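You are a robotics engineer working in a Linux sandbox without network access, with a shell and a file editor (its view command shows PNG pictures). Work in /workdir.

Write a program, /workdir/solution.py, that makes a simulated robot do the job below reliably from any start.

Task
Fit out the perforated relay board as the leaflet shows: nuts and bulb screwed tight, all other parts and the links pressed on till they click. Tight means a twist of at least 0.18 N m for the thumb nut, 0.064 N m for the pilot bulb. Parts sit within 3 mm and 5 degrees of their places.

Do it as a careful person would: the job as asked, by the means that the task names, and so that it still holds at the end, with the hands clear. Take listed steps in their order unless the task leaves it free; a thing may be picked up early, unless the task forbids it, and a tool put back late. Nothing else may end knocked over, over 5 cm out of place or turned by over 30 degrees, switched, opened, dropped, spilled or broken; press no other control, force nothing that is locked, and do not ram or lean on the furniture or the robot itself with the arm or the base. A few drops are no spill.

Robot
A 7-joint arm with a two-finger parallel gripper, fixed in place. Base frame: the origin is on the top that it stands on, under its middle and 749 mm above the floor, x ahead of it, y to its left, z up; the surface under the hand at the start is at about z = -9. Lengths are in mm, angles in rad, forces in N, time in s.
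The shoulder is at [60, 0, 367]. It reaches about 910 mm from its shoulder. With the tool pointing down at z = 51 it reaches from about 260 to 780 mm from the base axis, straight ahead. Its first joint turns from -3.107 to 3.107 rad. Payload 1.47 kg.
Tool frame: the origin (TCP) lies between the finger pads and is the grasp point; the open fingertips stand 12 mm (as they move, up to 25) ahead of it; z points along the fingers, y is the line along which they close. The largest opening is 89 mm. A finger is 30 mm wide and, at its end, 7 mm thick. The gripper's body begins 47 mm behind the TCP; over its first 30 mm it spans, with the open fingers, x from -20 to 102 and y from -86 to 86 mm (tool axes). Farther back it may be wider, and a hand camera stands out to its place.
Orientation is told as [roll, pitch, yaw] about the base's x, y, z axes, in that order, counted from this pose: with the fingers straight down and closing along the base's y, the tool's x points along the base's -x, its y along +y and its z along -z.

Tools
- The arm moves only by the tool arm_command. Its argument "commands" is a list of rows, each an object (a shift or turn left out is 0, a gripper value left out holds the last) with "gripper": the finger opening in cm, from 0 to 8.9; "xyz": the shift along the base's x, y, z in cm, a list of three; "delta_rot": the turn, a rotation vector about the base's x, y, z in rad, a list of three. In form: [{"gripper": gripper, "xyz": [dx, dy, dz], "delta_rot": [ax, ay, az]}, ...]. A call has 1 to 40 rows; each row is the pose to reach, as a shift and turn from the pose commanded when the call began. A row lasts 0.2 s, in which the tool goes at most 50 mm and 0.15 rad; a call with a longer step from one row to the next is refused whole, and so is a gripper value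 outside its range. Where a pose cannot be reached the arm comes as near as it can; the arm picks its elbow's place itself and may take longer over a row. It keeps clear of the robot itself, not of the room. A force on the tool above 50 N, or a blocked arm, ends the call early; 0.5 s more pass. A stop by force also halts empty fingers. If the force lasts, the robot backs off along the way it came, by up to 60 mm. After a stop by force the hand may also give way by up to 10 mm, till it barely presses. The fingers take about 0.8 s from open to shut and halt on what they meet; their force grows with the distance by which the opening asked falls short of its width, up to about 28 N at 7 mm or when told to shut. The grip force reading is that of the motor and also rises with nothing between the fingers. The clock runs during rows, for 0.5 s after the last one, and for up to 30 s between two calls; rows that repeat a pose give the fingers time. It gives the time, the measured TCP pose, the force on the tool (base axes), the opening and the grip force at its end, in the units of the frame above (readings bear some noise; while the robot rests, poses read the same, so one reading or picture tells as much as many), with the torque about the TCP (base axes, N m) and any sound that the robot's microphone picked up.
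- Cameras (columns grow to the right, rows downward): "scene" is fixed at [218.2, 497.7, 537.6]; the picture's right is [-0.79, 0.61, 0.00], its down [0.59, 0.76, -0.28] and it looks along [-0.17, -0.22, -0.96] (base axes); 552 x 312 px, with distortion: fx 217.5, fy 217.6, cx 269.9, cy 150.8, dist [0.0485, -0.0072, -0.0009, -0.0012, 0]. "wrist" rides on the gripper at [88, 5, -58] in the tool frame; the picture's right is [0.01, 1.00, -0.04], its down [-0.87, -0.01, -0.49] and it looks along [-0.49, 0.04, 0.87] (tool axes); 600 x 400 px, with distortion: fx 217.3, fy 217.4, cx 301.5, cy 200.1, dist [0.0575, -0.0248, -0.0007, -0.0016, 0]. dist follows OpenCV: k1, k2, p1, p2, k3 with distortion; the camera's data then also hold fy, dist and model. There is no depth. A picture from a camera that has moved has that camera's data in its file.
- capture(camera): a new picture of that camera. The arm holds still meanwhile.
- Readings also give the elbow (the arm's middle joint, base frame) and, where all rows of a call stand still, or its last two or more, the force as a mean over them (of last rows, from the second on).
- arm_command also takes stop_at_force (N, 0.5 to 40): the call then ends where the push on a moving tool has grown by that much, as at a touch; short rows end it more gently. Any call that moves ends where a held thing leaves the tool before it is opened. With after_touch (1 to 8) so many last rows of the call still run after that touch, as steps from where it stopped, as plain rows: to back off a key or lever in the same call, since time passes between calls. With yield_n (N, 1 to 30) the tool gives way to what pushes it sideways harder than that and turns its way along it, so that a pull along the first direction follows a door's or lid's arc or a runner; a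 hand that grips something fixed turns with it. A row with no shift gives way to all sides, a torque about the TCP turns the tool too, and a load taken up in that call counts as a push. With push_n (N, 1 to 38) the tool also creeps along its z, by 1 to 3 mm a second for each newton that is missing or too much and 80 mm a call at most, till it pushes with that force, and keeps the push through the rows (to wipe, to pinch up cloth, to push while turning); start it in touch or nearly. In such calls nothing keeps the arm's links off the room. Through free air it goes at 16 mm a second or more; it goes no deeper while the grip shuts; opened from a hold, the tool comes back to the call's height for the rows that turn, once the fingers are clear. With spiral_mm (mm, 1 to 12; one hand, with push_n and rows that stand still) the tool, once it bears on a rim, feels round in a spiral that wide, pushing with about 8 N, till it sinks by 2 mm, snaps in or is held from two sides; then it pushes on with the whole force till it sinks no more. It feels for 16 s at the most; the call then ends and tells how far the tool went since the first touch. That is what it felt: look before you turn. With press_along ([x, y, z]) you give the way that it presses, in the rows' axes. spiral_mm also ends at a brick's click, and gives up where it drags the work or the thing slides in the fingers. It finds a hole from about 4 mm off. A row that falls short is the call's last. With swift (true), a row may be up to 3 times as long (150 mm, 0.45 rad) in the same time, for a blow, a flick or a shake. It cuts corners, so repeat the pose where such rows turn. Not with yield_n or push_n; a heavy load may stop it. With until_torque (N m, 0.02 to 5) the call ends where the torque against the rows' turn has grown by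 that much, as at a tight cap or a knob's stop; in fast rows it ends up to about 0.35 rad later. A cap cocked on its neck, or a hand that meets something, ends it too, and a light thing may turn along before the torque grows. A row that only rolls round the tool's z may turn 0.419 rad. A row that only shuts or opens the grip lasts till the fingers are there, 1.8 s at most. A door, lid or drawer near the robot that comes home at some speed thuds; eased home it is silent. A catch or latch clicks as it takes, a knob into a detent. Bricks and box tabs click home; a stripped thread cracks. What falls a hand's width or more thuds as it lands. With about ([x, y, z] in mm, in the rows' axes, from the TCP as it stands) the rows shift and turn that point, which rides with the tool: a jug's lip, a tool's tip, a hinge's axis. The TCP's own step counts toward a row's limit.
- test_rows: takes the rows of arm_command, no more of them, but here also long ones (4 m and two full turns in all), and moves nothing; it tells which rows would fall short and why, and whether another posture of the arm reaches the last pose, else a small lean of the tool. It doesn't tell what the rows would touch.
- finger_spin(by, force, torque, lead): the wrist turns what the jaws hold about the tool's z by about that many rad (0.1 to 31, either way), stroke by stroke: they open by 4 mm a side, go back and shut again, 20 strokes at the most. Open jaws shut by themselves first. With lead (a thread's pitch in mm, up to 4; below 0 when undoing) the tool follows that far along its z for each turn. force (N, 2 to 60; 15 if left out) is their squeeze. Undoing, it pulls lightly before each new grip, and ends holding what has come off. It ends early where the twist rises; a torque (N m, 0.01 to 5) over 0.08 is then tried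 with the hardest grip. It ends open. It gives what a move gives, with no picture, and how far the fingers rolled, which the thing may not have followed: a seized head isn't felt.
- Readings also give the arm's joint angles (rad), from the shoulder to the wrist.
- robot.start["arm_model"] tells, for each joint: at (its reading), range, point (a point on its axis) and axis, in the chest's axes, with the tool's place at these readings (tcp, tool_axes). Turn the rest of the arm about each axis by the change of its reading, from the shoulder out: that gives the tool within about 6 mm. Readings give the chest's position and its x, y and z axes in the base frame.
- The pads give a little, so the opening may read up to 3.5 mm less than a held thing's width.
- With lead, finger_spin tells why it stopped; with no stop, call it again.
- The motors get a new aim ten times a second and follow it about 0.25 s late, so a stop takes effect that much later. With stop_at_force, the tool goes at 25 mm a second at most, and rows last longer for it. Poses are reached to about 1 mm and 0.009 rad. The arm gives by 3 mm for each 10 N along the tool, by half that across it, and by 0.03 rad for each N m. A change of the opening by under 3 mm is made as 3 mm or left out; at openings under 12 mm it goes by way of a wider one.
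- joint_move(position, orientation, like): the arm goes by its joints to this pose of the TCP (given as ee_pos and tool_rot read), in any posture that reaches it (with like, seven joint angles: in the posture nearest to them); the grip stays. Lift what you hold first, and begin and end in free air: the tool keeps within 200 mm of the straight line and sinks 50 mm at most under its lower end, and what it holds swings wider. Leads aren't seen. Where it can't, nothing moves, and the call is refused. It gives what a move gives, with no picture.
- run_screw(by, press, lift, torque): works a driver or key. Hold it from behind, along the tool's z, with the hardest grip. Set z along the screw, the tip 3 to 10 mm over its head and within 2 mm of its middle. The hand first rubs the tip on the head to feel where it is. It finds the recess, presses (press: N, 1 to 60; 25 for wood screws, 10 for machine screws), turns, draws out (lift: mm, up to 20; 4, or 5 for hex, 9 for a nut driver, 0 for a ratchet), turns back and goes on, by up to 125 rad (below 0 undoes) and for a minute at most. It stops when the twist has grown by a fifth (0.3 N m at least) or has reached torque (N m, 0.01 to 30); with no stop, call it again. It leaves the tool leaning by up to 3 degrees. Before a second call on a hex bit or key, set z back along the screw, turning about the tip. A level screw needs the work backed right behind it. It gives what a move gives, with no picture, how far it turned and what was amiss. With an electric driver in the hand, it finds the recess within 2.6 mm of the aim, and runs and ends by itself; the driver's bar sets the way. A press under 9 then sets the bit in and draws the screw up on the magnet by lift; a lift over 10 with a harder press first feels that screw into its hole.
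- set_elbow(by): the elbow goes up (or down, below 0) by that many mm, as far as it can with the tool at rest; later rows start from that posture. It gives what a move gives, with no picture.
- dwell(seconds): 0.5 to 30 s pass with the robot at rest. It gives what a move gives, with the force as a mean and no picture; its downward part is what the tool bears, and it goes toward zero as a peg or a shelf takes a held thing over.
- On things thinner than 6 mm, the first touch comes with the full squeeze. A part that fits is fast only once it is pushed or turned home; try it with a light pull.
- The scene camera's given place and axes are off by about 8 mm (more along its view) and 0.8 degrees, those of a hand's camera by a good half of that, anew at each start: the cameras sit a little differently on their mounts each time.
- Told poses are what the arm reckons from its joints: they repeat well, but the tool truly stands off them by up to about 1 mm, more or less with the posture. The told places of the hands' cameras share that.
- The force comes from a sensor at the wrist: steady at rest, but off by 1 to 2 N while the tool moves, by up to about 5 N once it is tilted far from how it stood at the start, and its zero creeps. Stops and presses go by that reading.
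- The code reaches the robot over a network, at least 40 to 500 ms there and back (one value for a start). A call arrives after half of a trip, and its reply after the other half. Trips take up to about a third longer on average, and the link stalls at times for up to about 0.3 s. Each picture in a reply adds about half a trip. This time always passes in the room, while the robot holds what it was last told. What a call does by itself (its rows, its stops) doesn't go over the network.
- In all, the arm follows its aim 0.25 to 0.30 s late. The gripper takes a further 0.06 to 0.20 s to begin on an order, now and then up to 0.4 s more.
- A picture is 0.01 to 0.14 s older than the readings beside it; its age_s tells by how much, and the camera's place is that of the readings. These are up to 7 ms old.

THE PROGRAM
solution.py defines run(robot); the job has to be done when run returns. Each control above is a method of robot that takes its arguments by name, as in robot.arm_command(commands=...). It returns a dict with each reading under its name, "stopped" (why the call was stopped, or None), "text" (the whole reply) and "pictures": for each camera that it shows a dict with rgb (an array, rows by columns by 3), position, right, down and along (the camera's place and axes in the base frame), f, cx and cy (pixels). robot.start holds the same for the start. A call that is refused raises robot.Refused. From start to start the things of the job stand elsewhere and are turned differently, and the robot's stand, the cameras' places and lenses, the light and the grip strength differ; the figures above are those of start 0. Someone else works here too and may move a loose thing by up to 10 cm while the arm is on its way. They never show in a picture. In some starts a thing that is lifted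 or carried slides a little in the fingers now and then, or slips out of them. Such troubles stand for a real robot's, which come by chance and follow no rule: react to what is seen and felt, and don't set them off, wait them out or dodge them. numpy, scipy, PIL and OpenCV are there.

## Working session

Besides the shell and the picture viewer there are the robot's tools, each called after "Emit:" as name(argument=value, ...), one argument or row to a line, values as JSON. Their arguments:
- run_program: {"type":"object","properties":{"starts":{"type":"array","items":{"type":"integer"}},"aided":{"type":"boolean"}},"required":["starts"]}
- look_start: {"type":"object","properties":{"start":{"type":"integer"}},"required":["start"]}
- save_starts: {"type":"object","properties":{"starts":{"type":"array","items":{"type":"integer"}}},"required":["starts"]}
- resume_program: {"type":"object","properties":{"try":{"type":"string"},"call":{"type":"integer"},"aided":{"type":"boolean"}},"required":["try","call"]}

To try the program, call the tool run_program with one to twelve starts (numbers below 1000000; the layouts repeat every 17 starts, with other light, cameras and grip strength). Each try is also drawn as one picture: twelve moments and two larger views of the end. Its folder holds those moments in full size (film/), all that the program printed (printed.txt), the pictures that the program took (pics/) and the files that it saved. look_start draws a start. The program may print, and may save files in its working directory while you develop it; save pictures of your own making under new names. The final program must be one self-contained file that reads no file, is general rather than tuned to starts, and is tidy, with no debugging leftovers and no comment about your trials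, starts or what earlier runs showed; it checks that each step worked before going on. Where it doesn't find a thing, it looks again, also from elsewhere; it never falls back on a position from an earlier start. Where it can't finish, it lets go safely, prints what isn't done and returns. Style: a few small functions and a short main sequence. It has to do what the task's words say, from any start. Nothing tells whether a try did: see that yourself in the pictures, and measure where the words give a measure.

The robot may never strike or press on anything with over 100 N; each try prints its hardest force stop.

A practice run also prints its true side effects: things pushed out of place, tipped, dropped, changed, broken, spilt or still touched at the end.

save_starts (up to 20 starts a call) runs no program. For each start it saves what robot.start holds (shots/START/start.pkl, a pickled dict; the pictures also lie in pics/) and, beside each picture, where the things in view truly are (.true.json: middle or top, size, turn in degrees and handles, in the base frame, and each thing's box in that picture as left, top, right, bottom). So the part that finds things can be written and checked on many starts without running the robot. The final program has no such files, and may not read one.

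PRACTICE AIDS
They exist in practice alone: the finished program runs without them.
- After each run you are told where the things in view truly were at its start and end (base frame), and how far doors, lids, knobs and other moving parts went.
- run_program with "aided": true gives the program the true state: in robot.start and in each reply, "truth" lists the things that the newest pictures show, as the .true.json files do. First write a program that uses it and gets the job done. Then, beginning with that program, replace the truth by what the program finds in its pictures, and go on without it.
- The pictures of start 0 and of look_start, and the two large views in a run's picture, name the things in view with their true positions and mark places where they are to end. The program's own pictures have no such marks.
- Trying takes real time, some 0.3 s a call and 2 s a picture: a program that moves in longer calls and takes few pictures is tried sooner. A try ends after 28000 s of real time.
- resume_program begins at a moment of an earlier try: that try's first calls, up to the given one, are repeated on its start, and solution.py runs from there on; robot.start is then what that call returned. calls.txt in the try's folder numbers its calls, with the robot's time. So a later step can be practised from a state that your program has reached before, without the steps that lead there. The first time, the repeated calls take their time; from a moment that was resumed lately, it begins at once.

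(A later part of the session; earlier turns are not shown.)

```bash
cd /workdir && cat src/60_bench.py src/70_plan.py
```

```text
# ---------------------------------------------------------------- the bench: where things are, and moving among them

SURVEY = [(-400, 1, (-170, -50, 70, 180)), (-220, -1, (160, 70, -50, -170)), (0, -1, (-150, -30, 100)),
          (220, 1, (-170, -50, 70, 160)), (400, -1, (180, 70, -50, -170))]  # each: x, the camera's side, and the ys
TABLE, SLOT = (560, 280), 38  # how far the table is searched along the board's x and y; the spacing of the links' rack
FLAT, RACKED, ASKEW = ((4, 4, rise, lean, lean, .15) for rise, lean in ((.3, .002), (1, .03), (4, .2)))  # doubts of a pose
LEAFLET = [box("white", 235, (190 + 0.586 * z, 410), (z, z + 24)) for z in range(0, 288, 24)]


class Bench:
    """Knows the board and the parts, looks at them and moves the hand among them."""

    def __init__(self, arm, board, size, tint):
        self.arm, self.size, self.tint = arm, size, tint
        self.board, *self.parts = kit(size)
        self.board.pose, self.table = board, board @ shift(z=-BOARD[2])
        self.hold, self.board.done = None, True

    def things(self, *left_out):
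        """The solids and pose of all that stands on the table, without the racks."""
        known = [part for part in (self.board, *self.parts) if part.pose is not None and part not in left_out]
        return [(LEAFLET, self.table), *((part.solids, part.pose) for part in known)]

    def racks(self):
        return [([box("wood", *part.rack[:2], np.array([0, part.rack[2]]) - part.rack[3])], part.rack_pose)
                for part in self.parts if part.rack_pose is not None]

    def obstacles(self, *left_out):
        table, mast = box("wood", 900, 900, (-99, 0)), peg("black", 45, 0, 1000, *MAST)
        return [([table], self.table), ([mast], np.eye(4)), STAND_ROOM, *self.things(*left_out), *self.racks()]

    def loose(self):
        return [part for part in self.parts if not part.mounted and not (self.hold and self.hold.part is part)]

    def go(self, pose, gap=None):
        """Travels to the pose; on a long way the empty hand keeps above all loose parts, wherever they may be."""
        far = norm((pose - self.arm.pose)[:2, 3]) > 120 and not self.hold
        tallest = max((part.corners[:, 2].max() for part in self.loose() if not part.rack[3]), default=0)
        things, load = (self.obstacles(self.hold.part), self.hold.points()) if self.hold else (self.obstacles(), ())
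        self.arm.travel(pose, self.table[2, 3] + far * tallest, things, gap, load)

    def look(self):
        view = self.arm.look()
        read_hues(view, self.board.pose, self.size, self.tint)
        return view

    def look_at(self, point, spin, distance, back, lean=0.0):
        """Looks at a point from the nearest free pose to the one that is that far above it and back from it."""
        points, things = hand_points(self.arm.gap, 0, 12), self.obstacles()
        for rise, inset in sorted(product(range(0, 150, 15), range(0, 200, 20)), key=sum):
            pose = upright(within(point + [0, 0, rise], inset)) @ turn(y=lean) @ turn(z=-spin) @ shift(-back, 0, -distance)
            if clearance(apply(pose, points), things, 20) >= 20 and self.arm.reaches(pose):
                self.go(pose)
                return self.look()
        raise Trouble("there is no place to look from")

    def look_down(self, point, side=1):
        lean = np.clip((norm(point[:2] - SHOULDER) - 290) / 300, 0, 0.35)
        return self.look_at(np.r_[point[:2], self.table[2, 3] + 150], 0.8 * side, 0, 65, lean)

    def close_ups(self, part):
        """Views of the part from three sides."""
        length, top = abs(part.corners[:, 0]).max(), apply(part.pose, part.corners)[:, 2].max()
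        return [self.look_at(np.r_[apply(part.pose, part.middle + [k * max(length - 40, 0), 0, 0])[:2], top],
                             1.8 * k, 45, 45 - 30 * abs(k)) for k in np.array([-1, 0, 1]) * np.copysign(1, self.arm.joints[6])]

    def sights(self, views, things):
        """Each view with the depth of what may hide a part in it."""
        return [(view, np.minimum(view.fingers, depth_of(view, [STAND, *things]))) for view in views]

    def refine(self, part, pose, views, *doubts):
        """How well a loose part fits the views, and its pose. Each doubt but the first counts only if it fits clearly better."""
        views = sorted(views, key=lambda view: norm((view.pose - pose)[:2, 3]))[:5]
        sights, best = self.sights(views, self.things(part) + self.racks()), (-np.inf, pose)
        for doubt in doubts:
            middle = shift(*apply(pose, part.middle))
            quality, fitted = match(sights, moved(part.solids, inv(middle) @ pose), middle, doubt)
            pose = fitted @ inv(middle) @ pose
            best = (quality, pose) if quality > best[0] + 0.05 else best
        return best

    def settle(self, part, pose, views):
        """Notes the pose of a part that stands as it was laid out; tells how well it fits the views."""
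        quality, part.pose = self.refine(part, pose, views, RACKED if part.rack[3] else FLAT)
        part.rack_pose = part.pose if part.rack[3] else None
        return quality

    def refine_seated(self, part):
        """Notes how a mounted part is shifted on the board or leans on its host; tells how far its top is off."""
        top = np.array([0, 0, part.spots[0][2][2]])
        quality, pose = match(self.sights(self.close_ups(part), self.things(part)), part.solids, part.pose,
                              [2, 2, 2, .04, .04, 1e-4 if part.folds == ROUND else .05])
        if quality < 0.2:
            return np.full(3, np.inf)
        pose = inv(part.goal) @ pose
        x, y, z = apply(pose, top) - top
        part.pose = part.goal @ (shift(x, y) if part.host is self.board else turn(-y / top[2], x / top[2])) @ turn(z=heading(pose))
        return np.array([x, y, z])

    def overview(self):
        return [self.look_down(apply(self.table, (x, y, 0)), side) for x, side, ys in SURVEY for y in ys]

    def find_group(self, parts, views):
        """Finds one part, or several that stand in a row in any order."""
        sights, found = self.sights(views, self.things(*parts)), []
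        slots = [shift(x=(k - (len(parts) - 1) / 2) * SLOT * self.size) for k in range(len(parts))]
        for order in permutations(slots):
            row = [solid for part, slot in zip(parts, order) for solid in moved(part.solids, slot)]
            score, pose = next(search(sights, row, shift(z=parts[0].rack[3]), 2 * PI / parts[0].folds, self.table, TABLE))
            found.append((score, pose @ np.array(order)))
        for part, pose in zip(parts, best_of(found)[1]):
            self.settle(part, pose, views)

    def survey(self):
        """Looks over the whole table and finds the parts: large ones first, and last the row of links."""
        views, links = self.overview(), [part for part in self.parts if part.name.endswith("link")]
        for part in sorted(self.parts, key=lambda part: round(ConvexHull(part.corners).volume))[::-1]:
            if part not in links:
                self.find_group([part], views)
        self.find_group(links, views)

    def ground_under(self, part):
        return shift(*apply(part.pose, part.middle)[:2], self.table[2, 3])

    def confirm(self, part):
        """Looks closely at a part; tells whether it still stands as it was laid out."""
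        views, score, pose = self.close_ups(part), 1, part.pose
        if not part.rack[3]:
            score, pose = next(search(self.sights(views, self.things(part, self.board)), part.solids, part.rests[0], 2 * PI,
                                      self.ground_under(part), (16, 16)))
        return score > 0.3 and self.settle(part, pose, views) > 0.3

    def guesses(self, part, views, ground, reach, count):
        """Scores and poses, best first, for a part that has strayed: that many for each way in which it can lie."""
        bases = [base for base in (self.board, self.parts[0], part.host) if base is not part]
        sights, tops = self.sights(views, self.things(part, *bases)), [(base.solids, base.pose) for base in bases] + self.racks()
        found = [islice(search(sights, part.solids, rest, 2 * PI, ground, reach, tops), count) for rest in part.rests]
        return sorted(chain(*found), key=lambda guess: -guess[0])

    def examine(self, part):
        """Looks closely at where a strayed part may be; gives the quality and the pose of the best fit."""
        views = self.close_ups(part)
        poses = [pose for _, pose in self.guesses(part, views, self.ground_under(part), (25, 25), 1)]
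        poses += [pose for pose in (part.pose, part.rack_pose, part.goal @ shift(z=3))
                  if pose is not None and norm((pose - part.pose)[:2, 3]) < 40]
        fits = [self.refine(part, pose, views, FLAT, ASKEW) for pose in poses]
        return best_of((quality + 0.03 * (tilt(pose) < 0.3), pose) for quality, pose in fits)

    def seek(self, part, views, ground, reach):
        """Examines the likeliest places that the views show, and the part's last one; tells whether it is found."""
        places, fits, last = [], [], part.pose
        for _, pose in self.guesses(part, views, ground, reach, 3):
            if all(norm(apply(pose, part.middle) - apply(place, part.middle)) > 25 for place in places):
                places.append(pose)
        for part.pose in (*places[:3], last):
            fits.append(self.examine(part))
            if fits[-1][0] > 0.45:
                break
        _, part.pose = best_of([(0.28, last), *fits])
        return part.pose is not last

    def locate(self, part):
        """Measures the part, looking for it first nearby and then everywhere if it has strayed; tells whether it is found."""
        ground = self.ground_under(part)
        part.strayed = part.strayed or not self.confirm(part)
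        if not part.strayed:
            return True
        views = [self.look_down(apply(ground @ turn(z=k * PI / 2), (70, 0, 0)), (-1) ** k) for k in range(4)]
        return self.seek(part, views, ground, (170, 170)) or self.seek(part, self.overview(), self.table, TABLE)

    def free_spot(self, part):
        """A point just over the table with room round it, well within reach of a leaning hand."""
        things = self.things(part) + self.racks()
        spots = apply(self.table, grid(range(-440, 441, 30), range(-250, 141, 30), [8]).reshape(-1, 3))
        return max((spot for spot in spots if azimuth(spot) < 1.4),
                   key=lambda spot: clearance(spot[None], things, 75) + 0.3 * clearance(spot + [(0, 0, 35)], things, 120, 4)
                   - 0.3 * abs(norm(spot[:2] - SHOULDER) - 430) - 0.03 * norm(spot - part.pose[:3, 3]))

    def stopovers(self, part):
        """Choices of poses in which to set a part down, in its rack or on a free spot; the most upright first."""
        spot = self.free_spot(part)
        places = [shift(*spot) @ turn(z=azimuth(spot) + k * PI / 4) for k in (1, 3, 5, 7)]
        rests = part.rests[0], turn(y=0.3) @ part.rests[0], *part.rests[1:]
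        choices = [[pose for place in places for pose in part.alike(place @ rest)]
                   for rest in rests if tilt(rest) < tilt(part.pose) + 0.25]
        return choices if part.rack_pose is None else [part.alike(part.rack_pose), *choices]

    def shows(self, view, part):
        """Whether the view shows the part where it was thought to be, or cannot tell."""
        quality, pose = match(self.sights([view], self.things(part) + self.racks()), part.solids, part.pose,
                              [2, 2, .1, .001, .001, .01], (2, 1, 1))
        return quality == 0 or quality > 0.15 and norm((pose - part.pose)[:3, 3]) < 3.5

    def check_around(self, part):
        """Makes sure of the later parts that stand near this one or near its way to the board."""
        others = [other for other in self.parts[self.parts.index(part) + 1:] if not other.rack[3]]
        points = np.linspace(part.goal[:3, 3], part.pose[:3, 3], 4)[1::2]
        for k, point in enumerate(points):
            distances = [norm(points[:, :2] - other.pose[:2, 3]) for other in others]
            near = [other for other, distance in zip(others, distances) if distance.argmin() == k and distance[k] < 170]
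            view = self.look_down(point, -np.copysign(1, self.arm.joints[6])) if near else None
            for other in near:
                if not self.shows(view, other):
                    self.locate(other)

    def check_host(self, host):
        """Measures a part that is to take another, unless it is fast on the board and has taken one already."""
        proven = host.host is self.board and any(part.mounted and part.host is host for part in self.parts)
        if host is not self.board and not proven:
            self.refine_seated(host)


# ---------------------------------------------------------------- choosing a grip

@dataclass
class Hold:
    """A way to hold a part, with the tool's poses where it is taken and where it may be put."""
    part: Part
    width: float
    grasp: np.ndarray  # the tool's pose in the part's frame
    take: np.ndarray
    puts: tuple
    slack: float  # how far each finger stands off the part before it is taken

    def overlap(self, tool):
        """How far the tool must rise from this pose to have the fingers above the part."""
        return apply(tool, self.points())[:, 2].max() - apply(tool, hand_points(self.width))[:, 2].min()

    def points(self):
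        """Points of the part's box in the tool's frame."""
        spans = zip(self.part.corners.min(0), self.part.corners.max(0))
        return apply(inv(self.grasp), grid(*(np.linspace(a, b, 2 + int((b - a) / 12)) for a, b in spans)).reshape(-1, 3))


def strain(tool):
    """How awkward a pose of the tool is for the arm."""
    return 8 * tilt(tool @ DOWN) ** 2 + (wrap(heading(tool) - azimuth(tool[:3, 3])) / 2.4) ** 4


def grasps_of(part, grips, poses):
    """The ways to hold the part with the fingers pointing downward at all the poses: least cost, cost, width and grasp."""
    for rank, (axis, width, point, depth) in enumerate(grips):
        for flip, pitch in product((0, PI)[:1 + part.folds % 2], np.radians(range(-180, 180, 6))):
            frame = shift(*point) @ turn(z=flip + axis + PI / 2) @ DOWN @ turn(y=pitch)
            leans = np.array([min(tilt(pose @ frame @ DOWN) for pose in choices) for choices in poses])
            for offset, share in product((0, 4, -4, 8, -8, 11, -11, 13, -13), (1, 0.5, 0)) if leans.max() < 1.25 else ():
                cost = 0.4 * rank + (offset / 10) ** 2 + 0.7 * (1 - share) ** 2
                yield cost + 8 * leans @ leans, cost, width, frame @ shift(offset, 0, share * depth - fingertip(width))


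def stance(arm, tools, width, slacks, things, limit):
    """The cheapest of these tool poses that is free and in reach: its cost, the pose and the fingers' slack."""
    best = limit, None, None
    for tool in sorted(tools, key=strain):
        if strain(tool) >= best[0]:
            break
        if clearance(apply(tool, hand_points(width, min(slacks))), things, 1, 4) < 1:
            continue
        room, slack = best_of((clearance(apply(tool, hand_points(width, slack)), things, min(slack + 1.5, 6), 4), slack)
                              for slack in slacks)
        cost = strain(tool) + 8 / room - 8 / min(max(slacks) + 1.5, 6)
        cost += sum(3 * np.exp(-norm(np.r_[(tool - miss)[:2, 3] / 30, rotvec(tool @ inv(miss)) / 0.4]) ** 2) for miss in arm.misses)
        if cost < best[0] and arm.reaches(tool):
            best = cost, tool, slack
    return best


def plan(bench, part, grips, *goals):
    """The best hold that takes the part from where it is to each goal, or None. A goal is a choice of poses."""
    best, limit = None, 40
    things, starts = bench.obstacles(part), part.alike(part.pose)
    for least, cost, width, grasp in sorted(grasps_of(part, grips, (starts, *goals)), key=lambda way: way[0]):
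        if least >= limit:
            break
        if clearance(hand_points(width + 4) - [0, 0, 4], [(part.solids, inv(grasp))], 1.5) < 1.5:
            continue
        take_cost, take, slack = stance(bench.arm, starts @ grasp, width, (7, 4.5, 2.5), things, limit - cost)
        cost += take_cost
        put_costs, puts, _ = zip(*(stance(bench.arm, goal @ grasp, width, (RELEASE,), things, limit - cost) for goal in goals))
        if all(tool is not None for tool in (take, *puts)) and cost + sum(put_costs) < limit:
            best, limit = Hold(part, width, grasp, take, puts, slack), cost + sum(put_costs)
    return best
```

```bash
cd /workdir && cat src/80_work.py
```

```text
# ---------------------------------------------------------------- handling the parts

def check_held(bench):
    if not max(bench.hold.width - 4.5, 1) < bench.arm.gap < bench.hold.width + 2.5:
        raise Trouble("it is not in the fingers as it should be")


def pick(bench, hold):
    arm, part = bench.arm, hold.part
    above = shift(z=hold.overlap(hold.take) + 8) @ hold.take
    bench.go(shift(z=22) @ above, max(hold.width + 2 * hold.slack, 12))
    if not bench.shows(bench.look(), part):
        raise Trouble("it has moved")
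    arm.move(above, rest=2)
    if arm.move(hold.take, step=3, rest=2, stop_at_force=5)["stopped"] and norm((arm.pose - hold.take)[:3, 3]) > 3:
        arm.misses.append(hold.take)
        arm.move(above, step=8)
        raise Trouble("something is in the fingers' way")
    if np.ptp(apply(part.pose, part.corners)[:, 2]) < 6:
        arm.lower(2)
    arm.grip()
    bench.hold = hold
    check_held(bench)
    arm.lift(16)
    check_held(bench)


def release(bench):
    arm, hold, bench.hold = bench.arm, bench.hold, None
    arm.rows([arm.aim], max(hold.width + 2 * RELEASE, arm.gap + 3))
    arm.lift(hold.overlap(arm.aim) + 15)


def set_down(bench, tool):
    arm, hold = bench.arm, bench.hold
    if norm((arm.pose - tool)[:3, 3]) > 4:
        offer(bench, tool, insist=bool(hold.part.rack[3]))
    hold.part.pose = arm.pose @ inv(hold.grasp)
    release(bench)


def let_go(bench):
    """Puts what is still in the fingers back where it was taken, or notes where it fell."""
    arm, hold = bench.arm, bench.hold
    if hold:
        arm.grip()
        if arm.gap > 1:
            hold.width = arm.gap + 1
            set_down(bench, hold.take)
        else:
            hold.part.pose = shift(*(arm.pose - hold.take)[:2, 3]) @ hold.take @ inv(hold.grasp)
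            bench.hold = None
            arm.lift(40)


def slide(bench):
    """How far the held part has slid down in the fingers, as the camera sees it."""
    view, hold = bench.arm.look(), bench.hold
    pose = view.tool @ inv(hold.grasp)
    doubt = [*(0.7 - 0.55 * abs(hold.grasp[:2, 1])), 4, .003, .003, .003]
    fits = [match([(view, view.fingers)], hold.part.solids, shift(z=z) @ pose, doubt, (3, 2, 1.5, 1, 1)) for z in (0, -5)]
    quality, drop = best_of((quality - 0.01 * abs(pose - seen)[2, 3], (pose - seen)[2, 3]) for quality, seen in fits)
    return drop if quality > 0.1 and drop > 2 else 0


def offer(bench, tool, insist):
    """Lowers the held part onto its pegs or into its holes, leaning and feeling round if it insists; tells whether it is in."""
    arm, part = bench.arm, bench.hold.part
    (rim, inside), owed = part.entry, arm.owed

    def entered():
        return arm.pose[2, 3] < tool[2, 3] + inside or arm.owed < owed

    bench.go(shift(z=rim + 20) @ tool)
    check_held(bench)
    if not arm.move(shift(z=rim + 9) @ tool, step=4, rest=2, stop_at_force=5)["stopped"]:
        arm.lower(rim + 20)
    check_held(bench)
    if not entered():
        inside += slide(bench)
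    if entered() or not insist:
        return entered()
    if arm.press(part.forces[0], entered):
        return True
    stop = arm.rows([arm.aim] * 8, push_n=8, press_along=[0, 0, -1], spiral_mm=3.5)["stopped"]
    inside += 3.5 if "sank" in (stop or "") else -np.inf
    arm.ease()
    return entered()


def mount(bench):
    """Carries the held part to its seat and presses it on."""
    arm, puts, part = bench.arm, bench.hold.puts, bench.hold.part
    arm.owed = int(part.clicks)
    for tool, insist in [(tool, False) for tool in puts[1:]] + [(tool, True) for tool in puts]:
        if offer(bench, tool, insist):
            break
        arm.lift(15)
    else:
        arm.misses += puts
        raise Trouble("it does not go on")
    if arm.owed and part.forces[1]:
        lowest = min(arm.pose[2, 3], tool[2, 3]) - 4
        arm.press(part.forces[1], lambda: not arm.owed or arm.pose[2, 3] < lowest)
        if arm.owed and (arm.pose - tool)[2, 3] - slide(bench) > part.entry[1] + 1:
            arm.lift(20)
            raise Trouble("it does not go down")
    part.pose, part.mounted = part.goal, True
    release(bench)


def press_on(bench, part, spots):
    """Presses on a mounted part with the fingertips until all has clicked."""
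    arm, hold = bench.arm, plan(bench, part, spots, part.alike(part.pose))
    if hold:
        tool = hold.puts[0]
        bench.go(shift(z=hold.overlap(tool) + 23) @ tool, hold.width)
        arm.move(shift(z=9) @ tool, step=4, rest=2, stop_at_force=5)
        arm.lower(14)
        arm.press(PUSH + 2, lambda: not arm.owed or arm.pose[2, 3] < tool[2, 3] - 6)
        arm.lift(hold.overlap(tool) + 15)


def latch(bench, part):
    """Presses home the part if it has not clicked, and whatever has popped loose near it; tells whether all is fast."""
    mounted = [other for other in bench.parts if other.mounted and other.clicks]
    mounted.sort(key=lambda other: (other not in (part, part.host), norm((other.pose - part.pose)[:3, 3])))
    for count, order in ((2, 1), (5, -1)):
        for other in mounted[:count]:
            if bench.arm.popped or bench.arm.owed and other is part:
                press_on(bench, other, other.spots[::order])
    return not bench.arm.owed


def screw(bench, part):
    """Turns the part, which stands on its thread, until it is tight; tells whether it got so."""
    arm, (torque, lead), (_, width, point, depth) = bench.arm, part.thread, part.grips[0]
    point = apply(part.goal, point + [0, 0, 4])
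    lean = np.arcsin(max(inner_limit(0) - 15 - norm(point[:2] - SHOULDER), 0) / WRIST[2])
    tool = upright(point) @ turn(y=lean) @ shift(z=depth - fingertip(width))
    for _ in range(8):
        bench.go(shift(z=45) @ tool, width + 12)
        arm.move(tool, step=4, rest=2, stop_at_force=5)
        stop = arm.call("finger_spin", by=25, torque=torque, lead=lead)["stopped"] or ""
        arm.rows([arm.aim], width + 12)
        arm.lift(50)
        if "twist" in stop or "jaws" in stop:
            break
        latch(bench, part)
    return "twist" in stop


def fetch(bench, part):
    """Finds the part and picks it up; tells whether that hold suits its seat. A square part may need a quarter turn there."""
    bench.check_around(part)
    if not bench.locate(part):
        raise Trouble("it is not to be found")
    part.strayed, goals = True, part.alike(part.goal)
    ways, seat = [[poses] for poses in bench.stopovers(part)], [goals[::2], goals[1::2]] if part.folds == 4 else [goals]
    ways.insert(int(tilt(part.pose) > 0.5), seat)
    for way in ways:
        hold = plan(bench, part, part.grips, *way)
        if hold:
            pick(bench, hold)
            return way is seat
    raise Trouble("there is no way to hold it")


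def fasten(bench, part):
    """Makes the part fast and looks it over; a click or a tight thread counts for more than the look."""
    tight = bool(part.thread) and screw(bench, part)
    latched = latch(bench, part)
    in_place = norm(bench.refine_seated(part) * [1, 1, 0.6]) < 3
    part.done = latched and (tight if part.thread else part.clicks or in_place)
    part.mounted = part.done or tight
    if not (part.done and in_place):
        raise Trouble("it is not fast" if in_place else "it is not seen in its place")


def fit(bench, part):
    """Takes the part to its seat and makes it fast; one that lies badly is only stood up, to be taken anew."""
    let_go(bench)
    if not part.mounted:
        bench.check_host(part.host)
        if not fetch(bench, part):
            set_down(bench, bench.hold.puts[0])
            return
        mount(bench)
    fasten(bench, part)


def set_up(arm, reach):
    bench = Bench(arm, *find_board(arm, reach))
    bench.survey()
    return bench


def withdraw(bench):
    if bench.hold:
        bench.arm.lower(200)
        release(bench)
    bench.arm.move(raised(bench.arm.aim, bench.table[2, 3] + 250))


def attempt(step, *arguments):
    try:
        return step(*arguments)
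    except Trouble as trouble:
        print("  Trouble:", trouble)
        return None


def run(robot):
    arm = Arm(robot)
    bench = attempt(set_up, arm, 390) or attempt(set_up, arm, 480)
    if not bench:
        print("Not done: any of the steps, as the board was not found")
        return
    for part in bench.parts:
        for _ in range(8):
            if (part.needs or part.host).done and not part.done:
                print("Fitting the", part.name)
                attempt(fit, bench, part)
                attempt(let_go, bench)
    attempt(withdraw, bench)
    left = [part.name for part in bench.parts if not part.done]
    print("Not done: " + ", ".join(left) if left else "All parts are fitted.")
```

```bash
cd /workdir && cat dev/build.sh dev/hook.py dev/sub.py dev/st.py dev/x_drop.py; cat dev/part.py dev/brief.sh dev/rg.sh dev/j.sh; ls runs | tail -15; df -h /workdir | tail -1; free -m
```

```text
cd /workdir && cat src/*.py dev/hook.py dev/x_full.py "$@" > solution.py && python3 -m pyflakes solution.py 2>/dev/null; python3 -c "import solution"

# ---- dev hooks
import pickle as _pk, time as _tm, os as _os
np.set_printoptions(precision=2, suppress=True, linewidth=220)
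_T0 = _tm.time(); TRUTH = {}; _N = [0]
_call = Arm.call
def _note(r):
    for t in r.get("truth") or []:
        n = t["name"]
        if n == "thumb nut":
            old = [k for k in TRUTH if k.startswith(n)]
            near = [k for k in old if norm(np.subtract(TRUTH[k]["centre"], t["centre"])) < 15]
            n = near[0] if near else n + " %d" % len(old)
        TRUTH[n] = t
_SKIP = ("time_s", "ee_pos", "tool_rot", "wrist_force", "ft_torque", "finger_gap", "finger_force", "joint angles", "elbow", "chest position", "chest axes", "joints allow a turn about the tool's z of")
def _logged(self, control, **a):
    try:
        r = _call(self, control, **a)
    except Exception as e:
        dbg("REFUSED", control, e); raise
    _N[0] += 1
    extra = [l for l in r["text"].split("\n") if l.split(":")[0] not in _SKIP]
    b = " ".join("%s=%s" % (k, v if isinstance(v, (str, bool)) else np.round(v, 2)) if k != "commands" else "n%d %s %s g%s" % (len(v), np.round(np.array(v[-1].get("xyz", 0)) * 10, 1), np.round(v[-1].get("delta_rot", 0), 2), np.round(v[-1].get("gripper", -1), 2)) for k, v in a.items())
    with open("log.txt", "a") as f:
        if "ee_pos" in r:
            print(_N[0], "%.0f" % (_tm.time() - _T0), r["time_s"], control[:7], " ".join(b.split()), "->", *(str(x).replace(",", "") for x in (r["ee_pos"], r["tool_rot"], "F", r["wrist_force"], r["ft_torque"], "g", r["finger_gap"], r["finger_force"], "J", np.round(r["joint angles"], 1).tolist())), "|", r["stopped"] or "", "|", " ; ".join(extra), file=f)
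        else:
            print(_N[0], control, " ; ".join(extra)[:300] if control != "capture" else "", file=f)
    if control == "capture" and a["camera"] == "wrist":
        p = dict(r["pictures"]["wrist"]); p["rgb"] = cv2.imencode(".png", p["rgb"])[1]
        _pk.dump(dict(picture=p, tool=self.pose, gap=self.gap, mount=self.mount, truth=r.get("truth")), open("v%04d.pkl" % _N[0], "wb"))
        _note(r)
    return r
Arm.call = _logged
def dbg(*a):
    with open("log.txt", "a") as f:
        print("   #", *a, file=f)
def sub(f,a,b,n=1):
    s=open(f).read(); assert s.count(a)>=1,(f,a); open(f,'w').write(s.replace(a,b) if n==0 else s.replace(a,b,n))
def cut(f,a,b,new):
    "replace from a up to (not including) b; b None = to the end"
    s=open(f).read(); i=s.index(a); j=len(s) if b is None else s.index(b,i+1); open(f,'w').write(s[:i]+new+s[j:])
P,A,B,L,W,F,V,M,D=('src/%s.py'%n for n in '15_parts 50_arm 60_bench 70_plan 80_work 37_find 20_view 30_fit 55_board'.split())
# exec this: bench(run, call) rebuilds a Bench from a saved state
import pickle,os,numpy as np,sys,glob,re,time
exec(open('/workdir/dev/mock.py').read().split("os.makedirs")[0])
exec(''.join(open(f).read() for f in sorted(glob.glob('/workdir/src/*.py'))))
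np.set_printoptions(precision=2,suppress=True,linewidth=200)
def states(run): return [(int(c),n) for n,c in re.findall(r'===== (.*) call (\d+)',open('/workdir/runs/%s/log.txt'%run).read())]
def bench_at(run,call):
    s=pickle.load(open('/workdir/runs/%s/state%04d.pkl'%(run,call),'rb')); arm=Arm(Robot(0)); arm.mount=s['mount']
    b=Bench(arm,s['board'],s['size'],s['tint'])
    for p,d in zip(b.parts,s['parts']): p.__dict__.update(d)
    b.by={p.name:p for p in b.parts}; return b
def view_at(b,run,call):
    d=pickle.load(open('/workdir/runs/%s/v%04d.pkl'%(run,call),'rb')); p=dict(d['picture']); p['rgb']=cv2.imdecode(p['rgb'],-1)
    v=View(p,d['tool'],d['gap'],b.arm.mount); v.truth=d['truth']; v.call=call; read_hues(v,b.board.pose,b.size,b.tint); return v
def calls(run,a,z): return [c for c in sorted(int(f[-8:-4]) for f in glob.glob('/workdir/runs/%s/v*.pkl'%run)) if a<=c<=z]
# ---- dev: lets parts fall on the way, to practise the recovery
_swing = Arm.swing; _travel = Arm.travel; _DROPPED = set(); _RNG = []; _AT = []
def _arming(self, pose, *a):
    h = BENCH and BENCH[0].hold; _AT[:] = []
    if not _RNG: _RNG.append(np.random.default_rng(int(abs(sum(self.robot.start["ee_pos"])) * 10)))
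    d = norm((pose - self.pose)[:2, 3])
    if h and h.part.name not in _DROPPED and d > 60:
        _DROPPED.add(h.part.name)
        if _RNG[0].random() < DROP.get(h.part.name.split()[-1], DROP[""]): _AT[:] = pose, d * _RNG[0].uniform(.05, .95)
    return _travel(self, pose, *a)
def _dropping(self, pose, joints):
    if _AT and norm((pose - _AT[0])[:2, 3]) < _AT[1]:
        rng = _RNG[0]; _AT[:] = []; h = BENCH[0].hold
        stop = self.joints + (joints - self.joints) * rng.uniform(.05, .6); tool = self.forward(stop)[0]
        _swing(self, tool, stop)
        self.rows((between(tool, pose, rng.uniform(8, 22)) + [pose] * 2)[:3], self.gap + 14)
        dbg("FORCED DROP", f1(apply(inv(BENCH[0].table), tool[:3, 3]).round()))
        raise Trouble("dropped")
    return _swing(self, pose, joints)
Arm.swing = _dropping; Arm.travel = _arming
DROP = {"": .5, "rail": .25, "relay": .3, "link": .4}
import re,sys
def show(run,name,n=600,after=True):
    L=[l[5:].strip() for l in open('/workdir/runs/%s/log.txt'%run) if l.startswith('   #')]; on=False; out=[]
    for l in L:
        m=re.match(r'===== (.*) call (\d+)',l)
        if m: on=m[1]==name; l='@'+m[2]
        if not on or re.match('shows .* True|REFUSED|PRINT dropped',l): continue
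        l=re.sub(r'^plan [a-z ]*[a-z] (w\d|None)',r'\1',l); l=re.sub(r'^refine ([a-z ]*) (s.* terr (\([^)]*\)|-)) .*',r'R \2',l)
        out.append(l.replace('PRINT ','!').replace('lean ','').replace('-0.0','0').replace('.0 ',' ').replace('.0)',')').replace('FORCED ',''))
    s=';'.join(out)
    if after and 'DROP' in s: s=s[s.index('DROP'):]
    print(run[-2:],name+':',s[:n])
if __name__=='__main__':
    for a in sys.argv[3:]:
        st,name=a.split(':'); show(sys.argv[1]+'_start'+st,name,abs(int(sys.argv[2])),int(sys.argv[2])>0)
#!/bin/bash
# dev/brief.sh RUN : one paragraph per part
grep '#' /workdir/runs/$1/log.txt | cut -c6- | sed -n '/=====/,$p' | grep -v "^shows .* True\|^REFUSED joint" | sed -E 's/^plan [a-z ]*[a-z] (w[0-9]|None)/\1/; s/^refine ([a-z ]*) s/R \1 s/; s/^seated/S/; s/^===== /@/; s/^(R .* terr (\([^)]*\)|-)) .*/\1/; s/ terr / /; s/ off / /; s/-0\.0/0.0/g; s/\.0([ )])/\1/g' | tr '\n' ';' | tr '@' '\n'; echo
#!/bin/bash
# dev/rg.sh RUN FROM TO : compact raw log of a range of calls
bash /workdir/dev/lg.sh $1 | awk -v a=$2 -v b=$3 '$1 ~ /^[0-9]+$/ {n=$1} n>=a && n<=b' | sed -E 's/;? ?stops so far: [0-9]+, the hardest at [0-9]+ N//; s/ like=\[[^]]*\]//; s/\[ ?-?0\. +-?0\. +-?0\.\] //; s/\| \| *$//; s/orientation=//; s/position=//; s/\(the readings are from after the stop\)//; s/stop_at_force/saf/; s/^([0-9]+) [0-9.]+ /\1 /' | cut -c1-${4:-210}
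#!/bin/bash
# dev/j.sh : filter for log lines -> call, time, pos, force, gap, joints, stop
grep -v '^--' | sed -E 's/^([0-9]+) [0-9]+ ([0-9.]+) ([a-z]{3})[a-z_]* .*-> (\[[^]]*\]) \[[^]]*\] F (\[[^]]*\]) \[[^]]*\] g ([0-9.]+) [0-9.]+ J (\[[^]]*\]) \| ?(.{0,40}).*/\1 \2 \3 \4 F\5 g\6 J\7 \8/; s/stopped in //; s/the force on the.*/FORCE/' | cut -c1-${1:-150}
022_start81
022_start83
022_start84
023_start101
023_start85
023_start86
023_start87
023_start88
023_start89
023_start90
023_start91
023_start92
023_start94
023_start97
023_start98
/dev/vda        252G   15G   67G  18% /
               total        used        free      shared  buff/cache   available
Mem:            3984         542        2987          13         725        3442
Swap:              0           0           0
```

```bash
cd /workdir && cat dev/x_full.py; cat dev/lg.sh; python3 dev/part.py 023 -1500 "86:fuse base"; ls runs/023_start86 | grep -v '^v0\|^v1\|state' ; ls tmp/ex_022*
```

```text
# ---- dev logging of the full job (truth is only logged, never used)
NM={'rail':'mounting rail','left nut':'thumb nut','right nut':'thumb nut','breaker':'safety breaker','switch':'surface switch','lampholder':'batten lampholder','bulb':'pilot bulb'}
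def tn(n): return NM.get(n) or n.replace('relay','overload relay').replace('block','terminal block').replace('link','terminal link').replace('cover','dial cover')
LAST = []; BENCH = []
def f1(a): return "(" + " ".join("%.1f" % x for x in np.ravel(a)) + ")"
def terr(part, pose, frame=None):
    "truth minus pose: shift of the box middle in the frame's axes, yaw, true tilt"
    ts = [t for t in LAST if t["name"] == tn(part.name)]
    if not ts: return "-"
    c = apply(pose, (part.corners.min(0) + part.corners.max(0)) / 2)
    t = min(ts, key=lambda t: norm(t["centre"] - c)); frame = BENCH[0].board.pose if frame is None else frame
    return f1([*((t["centre"] - c) @ frame[:3, :3]), 0 if part.folds > 9 else np.degrees(wrap((np.radians(t["yaw"]) - heading(pose)) * part.folds) / part.folds), t["tilt"]])
_note0 = _note
def _note(r):
    _note0(r); LAST[:] = r.get("truth") or []
_print = print
def print(*a, **k):
    if a[0] not in ("Fitting the", "  Trouble:"): _print(*a, **k)
    if "file" not in k and a[0] != "Fitting the": dbg("PRINT", *a[a[0] == "  Trouble:":])
def _wrap(owner, name, before=None, after=None):
    f = owner[name] if isinstance(owner, dict) else getattr(owner, name)
    def g(*a, **k):
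        if before: before(*a)
        r = f(*a, **k)
        if after: after(r, *a)
        return r
    owner.__setitem__(name, g) if isinstance(owner, dict) else setattr(owner, name, g)
G_ = globals(); Q_ = {}
def _state(b, part):
    dbg("=====", part.name, "call", _N[0])
    _save(b, "fetch " + part.name)
def _off(part):
    e = inv(part.goal) @ min(part.alike(part.pose), key=lambda p: abs(heading(inv(part.goal) @ p))); return f1([*e[:3, 3], *np.degrees(rotvec(e))])
_wrap(Bench, "__init__", after=lambda r, b, *a: (BENCH.append(b), dbg("size", b.size, "f", b.arm.robot.start["pictures"].get("wrist", {}).get("f"))))
_search = search
def search(*a):
    for r in _search(*a):
        Q_.update(s=r[0]); yield r
_wrap(G_, "match", after=lambda r, *a: Q_.update(q=r[0], d=norm((r[1] - a[2])[:3, 3])))
_wrap(Bench, "settle", after=lambda r, b, part, *a: dbg("refine", part.name, "s%.2f q%.2f d%.1f" % (Q_.get("s", 0), r, Q_["d"]), "terr", terr(part, part.pose), f1(part.pose[:3, 3])))
_wrap(Bench, "refine", after=lambda r, *a: Q_.setdefault("fits", []).append("%.0f:%.0f" % (np.degrees(tilt(r[1])), 100 * r[0])))
def _save(b, what):
    _pk.dump(dict(board=b.board.pose, size=b.size, tint=b.tint, mount=b.arm.mount, parts=[{k: getattr(p, k) for k in ("pose", "rack_pose", "mounted", "strayed", "done")} for p in b.parts]), open("state%04d.pkl" % _N[0], "wb"))
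    with open("marks.txt", "a") as f: _print(_N[0], what, file=f)
_wrap(Bench, "examine", before=lambda b, p: (Q_.update(fits=[]), _save(b, "examine " + p.name)), after=lambda r, b, part: dbg("X", "q%.2f" % r[0], "t%.0f" % np.degrees(tilt(r[1])), terr(part, r[1])))
_wrap(Bench, "seek", before=lambda b, p, v, *a: _save(b, "seek%d %s" % (len(v), p.name)), after=lambda r, b, p, *a: r or dbg("NOTFOUND", p.name))
_wrap(G_, "set_down", before=lambda b, t: dbg("SETDOWN"))
_wrap(Bench, "refine_seated", after=lambda r, b, part, *a: dbg("seated", part.name, "q%.2f" % Q_["q"], "off", f1(r), "terr", terr(part, part.pose)))
_wrap(Bench, "shows", after=lambda r, b, v, part: dbg("shows", part.name, r, "q%.2f d%.1f" % (Q_["q"], Q_["d"]), terr(part, part.pose)))
_wrap(G_, "fetch", before=_state); Q_["q"] = 0
_wrap(G_, "plan", before=lambda *a: Q_.update(t=_tm.process_time()), after=lambda h, b, part, *a: dbg("plan", part.name, h and "w%.0f lean %.0f %.0f o%.0f s%.1f" % (h.width, np.degrees(tilt(h.take @ DOWN)), np.degrees(tilt(h.puts[0] @ DOWN)), norm(h.grasp[:2, 3]), h.slack), *["%.0fs" % t for t in [_tm.process_time() - Q_["t"]] if t > 8]))
_wrap(G_, "slide", after=lambda r, b: dbg("slide %.1f" % r, terr(b.hold.part, b.arm.pose @ inv(b.hold.grasp), b.arm.pose)))
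_wrap(G_, "press_on", before=lambda b, p, s: dbg("PRESS_ON", p.name))
def _left(what, arm):
    h = BENCH and BENCH[0].hold
    if h: dbg(what, "%.1f" % (arm.pose - h.puts[0])[2, 3], f1(((arm.pose - h.puts[0])[:3, 3] @ BENCH[0].board.pose[:3, :3])[:2]), "o%d" % arm.owed)
    elif BENCH: dbg(what, "o%d" % arm.owed)
def _after_call(r, arm, control):
    Q_["F"] = np.maximum(Q_.get("F", 0), [arm.force[2], norm(arm.force[:2])])
    for w in re.findall("pop|thud|crack|left the tool|passed its limit at \\d+|blocked|out of reach", r["text"])[:1]: dbg("EVENT", w, _N[0])
    if "first touch" in r["text"]: _left("spiral " + ("SANK" if "sank" in r["text"] else "OUT"), arm)
    if control == "finger_spin": dbg("spin %.0f" % r.get("fingers rolled", -1), (r["stopped"] or "")[:14])
_wrap(Arm, "call", after=_after_call)
_wrap(Arm, "lower", after=lambda r, arm, *a: _left("t", arm))
_wrap(Arm, "press", before=lambda *a: Q_.update(F=np.zeros(2)), after=lambda r, arm, *a: Q_["F"][0] > 4 and _left("p%.0f/%.0f" % tuple(Q_["F"]), arm))

def _final(r, robot):
    if not robot.start.get("truth"): return
    b = BENCH[0]; res = {}
    nominal = lambda p: p.pose if p is b.board else nominal(p.host) @ shift(*p.seat)
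    for x, y in ((-130, 40), (-90, -70), (90, -70), (130, 50)):
        b.look_at(apply(b.board.pose, (x, y, 60)), 0, 45, 45)
        for p in b.parts:
            e = terr(p, nominal(p))
            if e != "-" and not ("nut" in p.name and abs(float(e[1:].split()[0])) > 200): res[p.name] = e
    dbg("===== FINAL", *("%s%s" % ("".join(w[:3] for w in p.name.split()), res.get(p.name, "-")) for p in b.parts))
_wrap(G_, "run", after=lambda *a: attempt(_final, *a))
#!/bin/bash
# compact log: dev/lg.sh run
grep -v capture /workdir/runs/$1/log.txt | sed -E 's/J \[[^]]*\]//; s/; the commanded pose[^|;]*//g; s/; stopped in row.*//; s/\| stopped in row[^|]*$//; s/the force on the tool changed by as much as was asked/FORCE/; s/it sank and bears again, or is held from two sides/SANK/; s/mean force: \[[^]]*\]//; s/arm_com //; s/ g-1//; s/stopped in //; s/the tool went since the first touch/went/; s/  +/ /g; s/^([0-9]+) [0-9]+ /\1 /'
86 fuse base: @865;R s0.69 q0.72 d1.7 terr (-0.1 0.6 -0.8 0 0);w27 12 12 o18 s7 11s;!the arm did not get there (stopped in row 1: the force on the tool changed by as much as was asked; the commanded pose now lies on the row's line, as far along as the tool got);SETDOWN;t -16.3 (-256.1 55.3) o1;@915;X q0.75 t0 (-0.4 0.2 -0.8 -0.3 0);w27 12 12 o18 s7 14s;!the arm did not get there (stopped in row 1: the force on the tool changed by as much as was asked; the commanded pose now lies on the row's line, as far along as the tool got);SETDOWN;t -15.6 (-256.3 55.3) o1;@975;X q0.75 t0 (-0.1 0.3 -0.9 0.2 0);w27 12 12 o18 s7 16s;!the arm did not get there (stopped in row 1: the force on the tool changed by as much as was asked; the commanded pose now lies on the row's line, as far along as the tool got);SETDOWN;t -15.3 (-255.9 55.3) o1;@1035;X q0.76 t0 (0.1 -0.4 -0.8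 -0.2 0);w27 12 12 o18 s7 16s;!the arm did not get there (stopped in row 1: the force on the tool changed by as much as was asked; the commanded pose now lies on the row's line, as far along as the tool got);SETDOWN;t -16.1 (-255.2 55.3) o1;@1095;X q0.75 t0 (-0.2 -0.6 -0.7 -0.5 0);w27 12 12 o18 s7 17s;!the arm did not get there (stopped in row 1: the force on the tool changed by as much as was asked; the commanded pose now lies on the row's line, as far along as the tool got);SETDOWN;t -15.9 (-254.7 55.4) o1;@1155;X q0.76 t0 (0.2 -0.2 -0.8 -0.6 0);w27 12 12 o18 s7 16s;!the arm did not get there (stopped in row 1: the force on the tool chan
calls.txt
film
film.png
log.txt
marks.txt
pics
printed.txt
solution.py
tmp/ex_022_start68.pkl
tmp/ex_022_start69.pkl
tmp/ex_022_start70.pkl
tmp/ex_022_start71.pkl
tmp/ex_022_start72.pkl
tmp/ex_022_start74.pkl
tmp/ex_022_start75.pkl
tmp/ex_022_start76.pkl
tmp/ex_022_start78.pkl
tmp/ex_022_start81.pkl
tmp/ex_022_start83.pkl
```

```bash
cd /workdir && bash dev/rg.sh 023_start86 880 905 200; cat dev/mock.py | head -60; cat tmp/w5.py tmp/w8.py
```

```text
880 n9 [ 0. 0. -19.9] saf=5 -> [6.5 426.4 36.0] [-0.003 0.208 -2.478] F [-0.3 -1.7 -0.1] [0.24 -0.03 0.05] g 40.8 0.1 
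881 n1 [-0. -0. 0.] g0.0 -> [6.4 426.4 36.1] [-0.003 0.208 -2.478] F [-0.5 -1.4 -0.2] [0.24 -0.05 0.05] g 27.2 27.7 
882 n2 [ 0. 0. 16.] -> [7.0 425.8 52.4] [-0.003 0.208 -2.478] F [-0.5 -1.3 -0.7] [0.19 -0.06 0.03] g 27.2 28.2 
883 n1 [ 5.2 1.2 18.5] -> [11.6 427.6 70.9] [-0.003 0.208 -2.477] F [-0.6 -1.5 -0.9] [0.22 -0.09 0.03] g 27.2 27.0 
884 joint_m [ 31.74 402.57 78.58] [ 0.07 0.17 -2.2 ] -> [32.1 402.2 78.7] [0.075 0.169 -2.197] F [-0.4 -0.7 -0.5] [0.11 -0.05 0.02] g 27.2 28.2 
885 joint_m [ 53.31 378.25 85.08] [ 0.12 0.11 -1.92] -> [53.8 378.9 85.2] [0.126 0.101 -1.918] F [-0.5 -1.2 -0.7] [0.15 -0.07 0.03] g 27.2 27.9 
886 joint_m [ 72.12 353.99 86.88] [ 0.14 0.03 -1.64] -> [72.1 354.2 87.1] [0.136 0.032 -1.642] F [-0.1 -1.4 -0.8] [0.2 0.0 0.04] g 27.2 27.7 
887 joint_m [ 88.38 330.76 86.88] [ 0.12 -0.04 -1.37] -> [88.5 331.1 86.6] [0.117 -0.042 -1.367] F [-1.0 -1.6 -0.9] [0.22 -0.14 0.05] g 27.2 28.0 
888 joint_m [102.43 309.36 91.74] [ 0.07 -0.09 -1.09] -> [102.6 309.4 91.8] [0.072 -0.092 -1.086] F [-0.8 -1.2 -0.5] [0.17 -0.12 0.04] g 27.2 27.9 
889 joint_m [114.72 290.31 94.67] [ 0.01 -0.11 -0.8 ] -> [115.4 290.2 94.6] [0.007 -0.108 -0.803] F [-1.2 -1.4 -0.6] [0.21 -0.18 0.05] g 27.2 27.3 
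890 joint_m [125.72 273.89 108.49] [-0.06 -0.1 -0.52] -> [126.2 274.3 108.6] [-0.064 -0.096 -0.518] F [-0.9 -1.3 -0.7] [0.19 -0.12 0.03] g 27.2 27.0 
891 joint_m [135.86 260.08 166.32] [-0.12 -0.05 -0.23] -> [135.5 260.2 166.3] [-0.121 -0.045 -0.236] F [-0.6 -1.6 -0.9] [0.22 -0.09 0.03] g 27.2 27.8 
892 joint_m [145.46 248.64 166.8 ] [-0.14 0.02 0.05] -> [145.6 248.3 166.6] [-0.143 0.019 0.044] F [-0.8 -1.3 -0.8] [0.16 -0.11 0.03] g 27.2 28.4 
893 joint_m [154.71 239.1 166.8 ] [-0.13 0.1 0.32] -> [154.6 239.0 166.5] [-0.129 0.099 0.322] F [-1.0 -0.9 -0.6] [0.13 -0.15 0.02] g 27.2 28.0 
894 joint_m [163.63 230.87 166.8 ] [-0.08 0.17 0.61] -> [163.9 230.8 167.0] [-0.082 0.166 0.6] F [-1.1 -1.2 -0.8] [0.16 -0.16 0.01] g 27.2 28.2 
895 joint_m [172.07 223.28 163.37] [-0. 0.21 0.89] -> [172.7 223.3 163.4] [0.002 0.211 0.897] F [-1.2 -1.7 -0.6] [0.25 -0.17 0.0] g 27.2 27.9 
896 n3 [ 0. 0. -82.3] saf=10 -> [172.1 223.4 136.4] [0.0 0.215 0.897] F [-1.2 -1.8 -0.1] [0.21 -0.1 0.0] g 27.2 28.2 | row 1: FORCE
 # PRINT the arm did not get there (row 1: FORCE
897 n1 [ 0. 0. -0.] g0.0 -> [172.3 223.5 136.5] [0.0 0.215 0.897] F [-1.4 -1.9 -0.4] [0.21 -0.11 0.02] g 27.2 27.9 
 # SETDOWN
898 n2 [ 0. 0. 27.5] -> [172.3 223.2 164.0] [0.0 0.209 0.897] F [-1.0 -1.5 -0.8] [0.21 -0.13 0.01] g 27.2 28.3 
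899 joint_m [167.68 228.79 167.74] [-0.1 0.17 0.6 ] -> [167.4 229.1 167.9] [-0.099 0.166 0.599] F [-0.9 -1.3 -0.5] [0.2 -0.13 0.01] g 27.2 27.5 
900 joint_m [162.06 236.24 168.72] [-0.15 0.08 0.32] -> [161.8 236.8 168.5] [-0.154 0.077 0.316] F [-0.6 -1.5 -1.1] [0.22 -0.08 0.02] g 27.2 27.5 
901 joint_m [155.35 245.87 168.72] [-0.16 -0.02 0.04] -> [155.7 245.6 168.1] [-0.162 -0.014 0.035] F [-0.3 -1.7 -1.1] [0.24 -0.04 0.03] g 27.2 27.8 
902 joint_m [147.57 258. 168.72] [-0.12 -0.1 -0.24] -> [147.5 258.2 168.5] [-0.12 -0.1 -0.241] F [-0.6 -1.2 -0.7] [0.18 -0.1 0.04] g 27.2 27.8 
903 joint_m [138.55 272.87 109.79] [-0.05 -0.15 -0.53] -> [138.8 272.6 109.4] [-0.047 -0.143 -0.529] F [-1.1 -1.4 -0.8] [0.19 -0.16 0.05] g 27.2 27.8 
904 joint_m [127.96 290.54 100.4 ] [ 0.04 -0.16 -0.82] -> [127.9 290.4 100.6] [0.04 -0.153 -0.813] F [-0.6 -1.4 -0.5] [0.2 -0.07 0.05] g 27.2 27.7 
905 joint_m [115.34 310.82 95.75] [ 0.12 -0.12 -1.1 ] -> [115.6 310.5 95.9] [0.115 -0.119 -1.1] F [-0.9 -1.2 -1.1] [0.17 -0.13 0.05] g 27.2 28.0 
import pickle,sys,os,runpy,json,numpy as np
from scipy.spatial.transform import Rotation as Rot
class Robot:
    class Refused(Exception): pass
    def __init__(s,n):
        s.start=pickle.load(open(f'/workdir/shots/{n}/start.pkl','rb'))
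        s.start['truth']=json.load(open(f'/workdir/shots/{n}/pics/000_scene.true.json'))['things']; s.r=dict(s.start)
    def arm_command(s,commands,**k):
        assert 1<=len(commands)<=40
        p=np.zeros(3);w=Rot.identity()
        for c in commands:
            q=np.array(c.get('xyz',[0,0,0]))*10;v=Rot.from_rotvec(c.get('delta_rot',[0,0,0]))
            assert np.linalg.norm(q-p)<=50 and (v*w.inv()).magnitude()<=.42,(q,p); p,w=q,v
            if 'gripper' in c: s.r['finger_gap']=c['gripper']*10
        json.dumps([commands,k])
        s.r['ee_pos']=np.round(s.r['ee_pos']+p,1).tolist(); s.r['tool_rot']=np.round((w*Rot.from_euler('xyz',s.r['tool_rot'])).as_euler('xyz'),3).tolist()
        return dict(s.r)
    def capture(s,camera): return dict(text='',stopped=None,pictures=s.start['pictures'],truth=s.start['truth'])
    def test_rows(s,**k): return dict(text='every row is in reach',stopped=None)
    def __getattr__(s,n): return lambda **k: (json.dumps(k),dict(s.r))[1]
os.makedirs('/tmp/mock',exist_ok=True); os.chdir('/tmp/mock'); open('log.txt','w')
runpy.run_path('/workdir/solution.py')['run'](Robot(sys.argv[1] if len(sys.argv)>1 else 12)); print('mock ok')
import sys
src=open('/workdir/dev/st.py').read()
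if len(sys.argv)>3: src=src.replace('/workdir/src/','/workdir/old/src_022/')
exec(src); exec(open('/workdir/dev/cases.py').read())
def bench015(n,upto):
    r='/workdir/runs/015_start%d/'%n; B,s,M=pickle.load(open(r+'cal.pkl','rb')); T=pickle.load(open(r+'truth.pkl','rb'))
    b=Bench(Arm(Robot(n%17)),B,s,0); done=True
    for p in b.parts:
        done=done and p.name!=upto
        k=tn(p.name)+{'left nut':' 0','right nut':' 1'}.get(p.name,''); t=T.get(k)
        if t: p.pose=shift(*t['centre'][:2],b.table[2,3]+p.rack[3])@turn(z=np.radians(t['yaw']))@shift(y=-7.6*('relay' in k)); p.rack_pose=p.pose if p.rack[3] else None
        if done: p.pose=p.goal; p.mounted=True
    b.by={p.name:p for p in b.parts}; return b
b=bench015(int(sys.argv[1]),sys.argv[2]); p=b.by[sys.argv[2]]; arm=b.arm; print('goal',p.goal[:3,3],'at',p.pose[:3,3])
def show(h):
    if not h: return print(None)
    for t in (h.take,*h.puts):
        print(t[:3,3],'lean %.0f'%np.degrees(tilt(t@DOWN)),'wrist r %.0f'%norm(under_wrist(t)[:2]-SHOULDER),[arm.posture(shift(z=z)@t) for z in (0,25,50)],[arm.posture(raised(t,t[2,3]+z)) is not None for z in range(0,200,25)])
show(plan(b,p,p.grips,p.alike(p.goal))); p.pose=p.goal; show(plan(b,p,p.spots,p.alike(p.goal)))
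# audit: the cheapest feasible puts for each layout and part
exec(open('/workdir/dev/st.py').read())
Bs=pickle.load(open('/workdir/tmp/boards.pkl','rb')); lay=int(sys.argv[1]); n=max(k for k in Bs if k%17==lay)
b=Bench(Arm(Robot(lay)),*Bs[n],0); out=[]
def puts(p,grips,goal):
    things=b.obstacles(p); res=[]
    for least,cost,width,grasp in sorted(grasps_of(p,grips,(goal,)),key=lambda w:w[0]):
        if len(res)>=6 and least>sorted(res)[3][0] or least>14: break
        if clearance(hand_points(width + 4) - [0, 0, 4], [(p.solids, inv(grasp))], 1.5) < 1.5: continue
        c,t,s=stance(b.arm,goal@grasp,width,(2.5,),things,99)
        if t is not None: res.append((round(cost+c,1),round(width),round(np.degrees(tilt(t@DOWN))),round(norm(grasp[:2,3])),round(b.arm.posture(t)[6],1)))
    return sorted(res)
for p in b.parts:
    p.pose=p.goal; g=p.alike(p.goal)
    for label,grips,goal in [('',p.grips,x) for x in ([g[::2],g[1::2]] if p.folds==4 else [g])]+[('press',p.spots,g)]*p.clicks:
        r=puts(p,grips,goal)
        if len(r)<4 or r[3][0]>3: out.append('%s %s n%d %s'%(p.name,label,len(r),' '.join('%.1f/w%d/l%d/o%d/j%.1f'%x for x in r[:4:3])))
    p.mounted=True
print(lay,' | '.join(out))
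```

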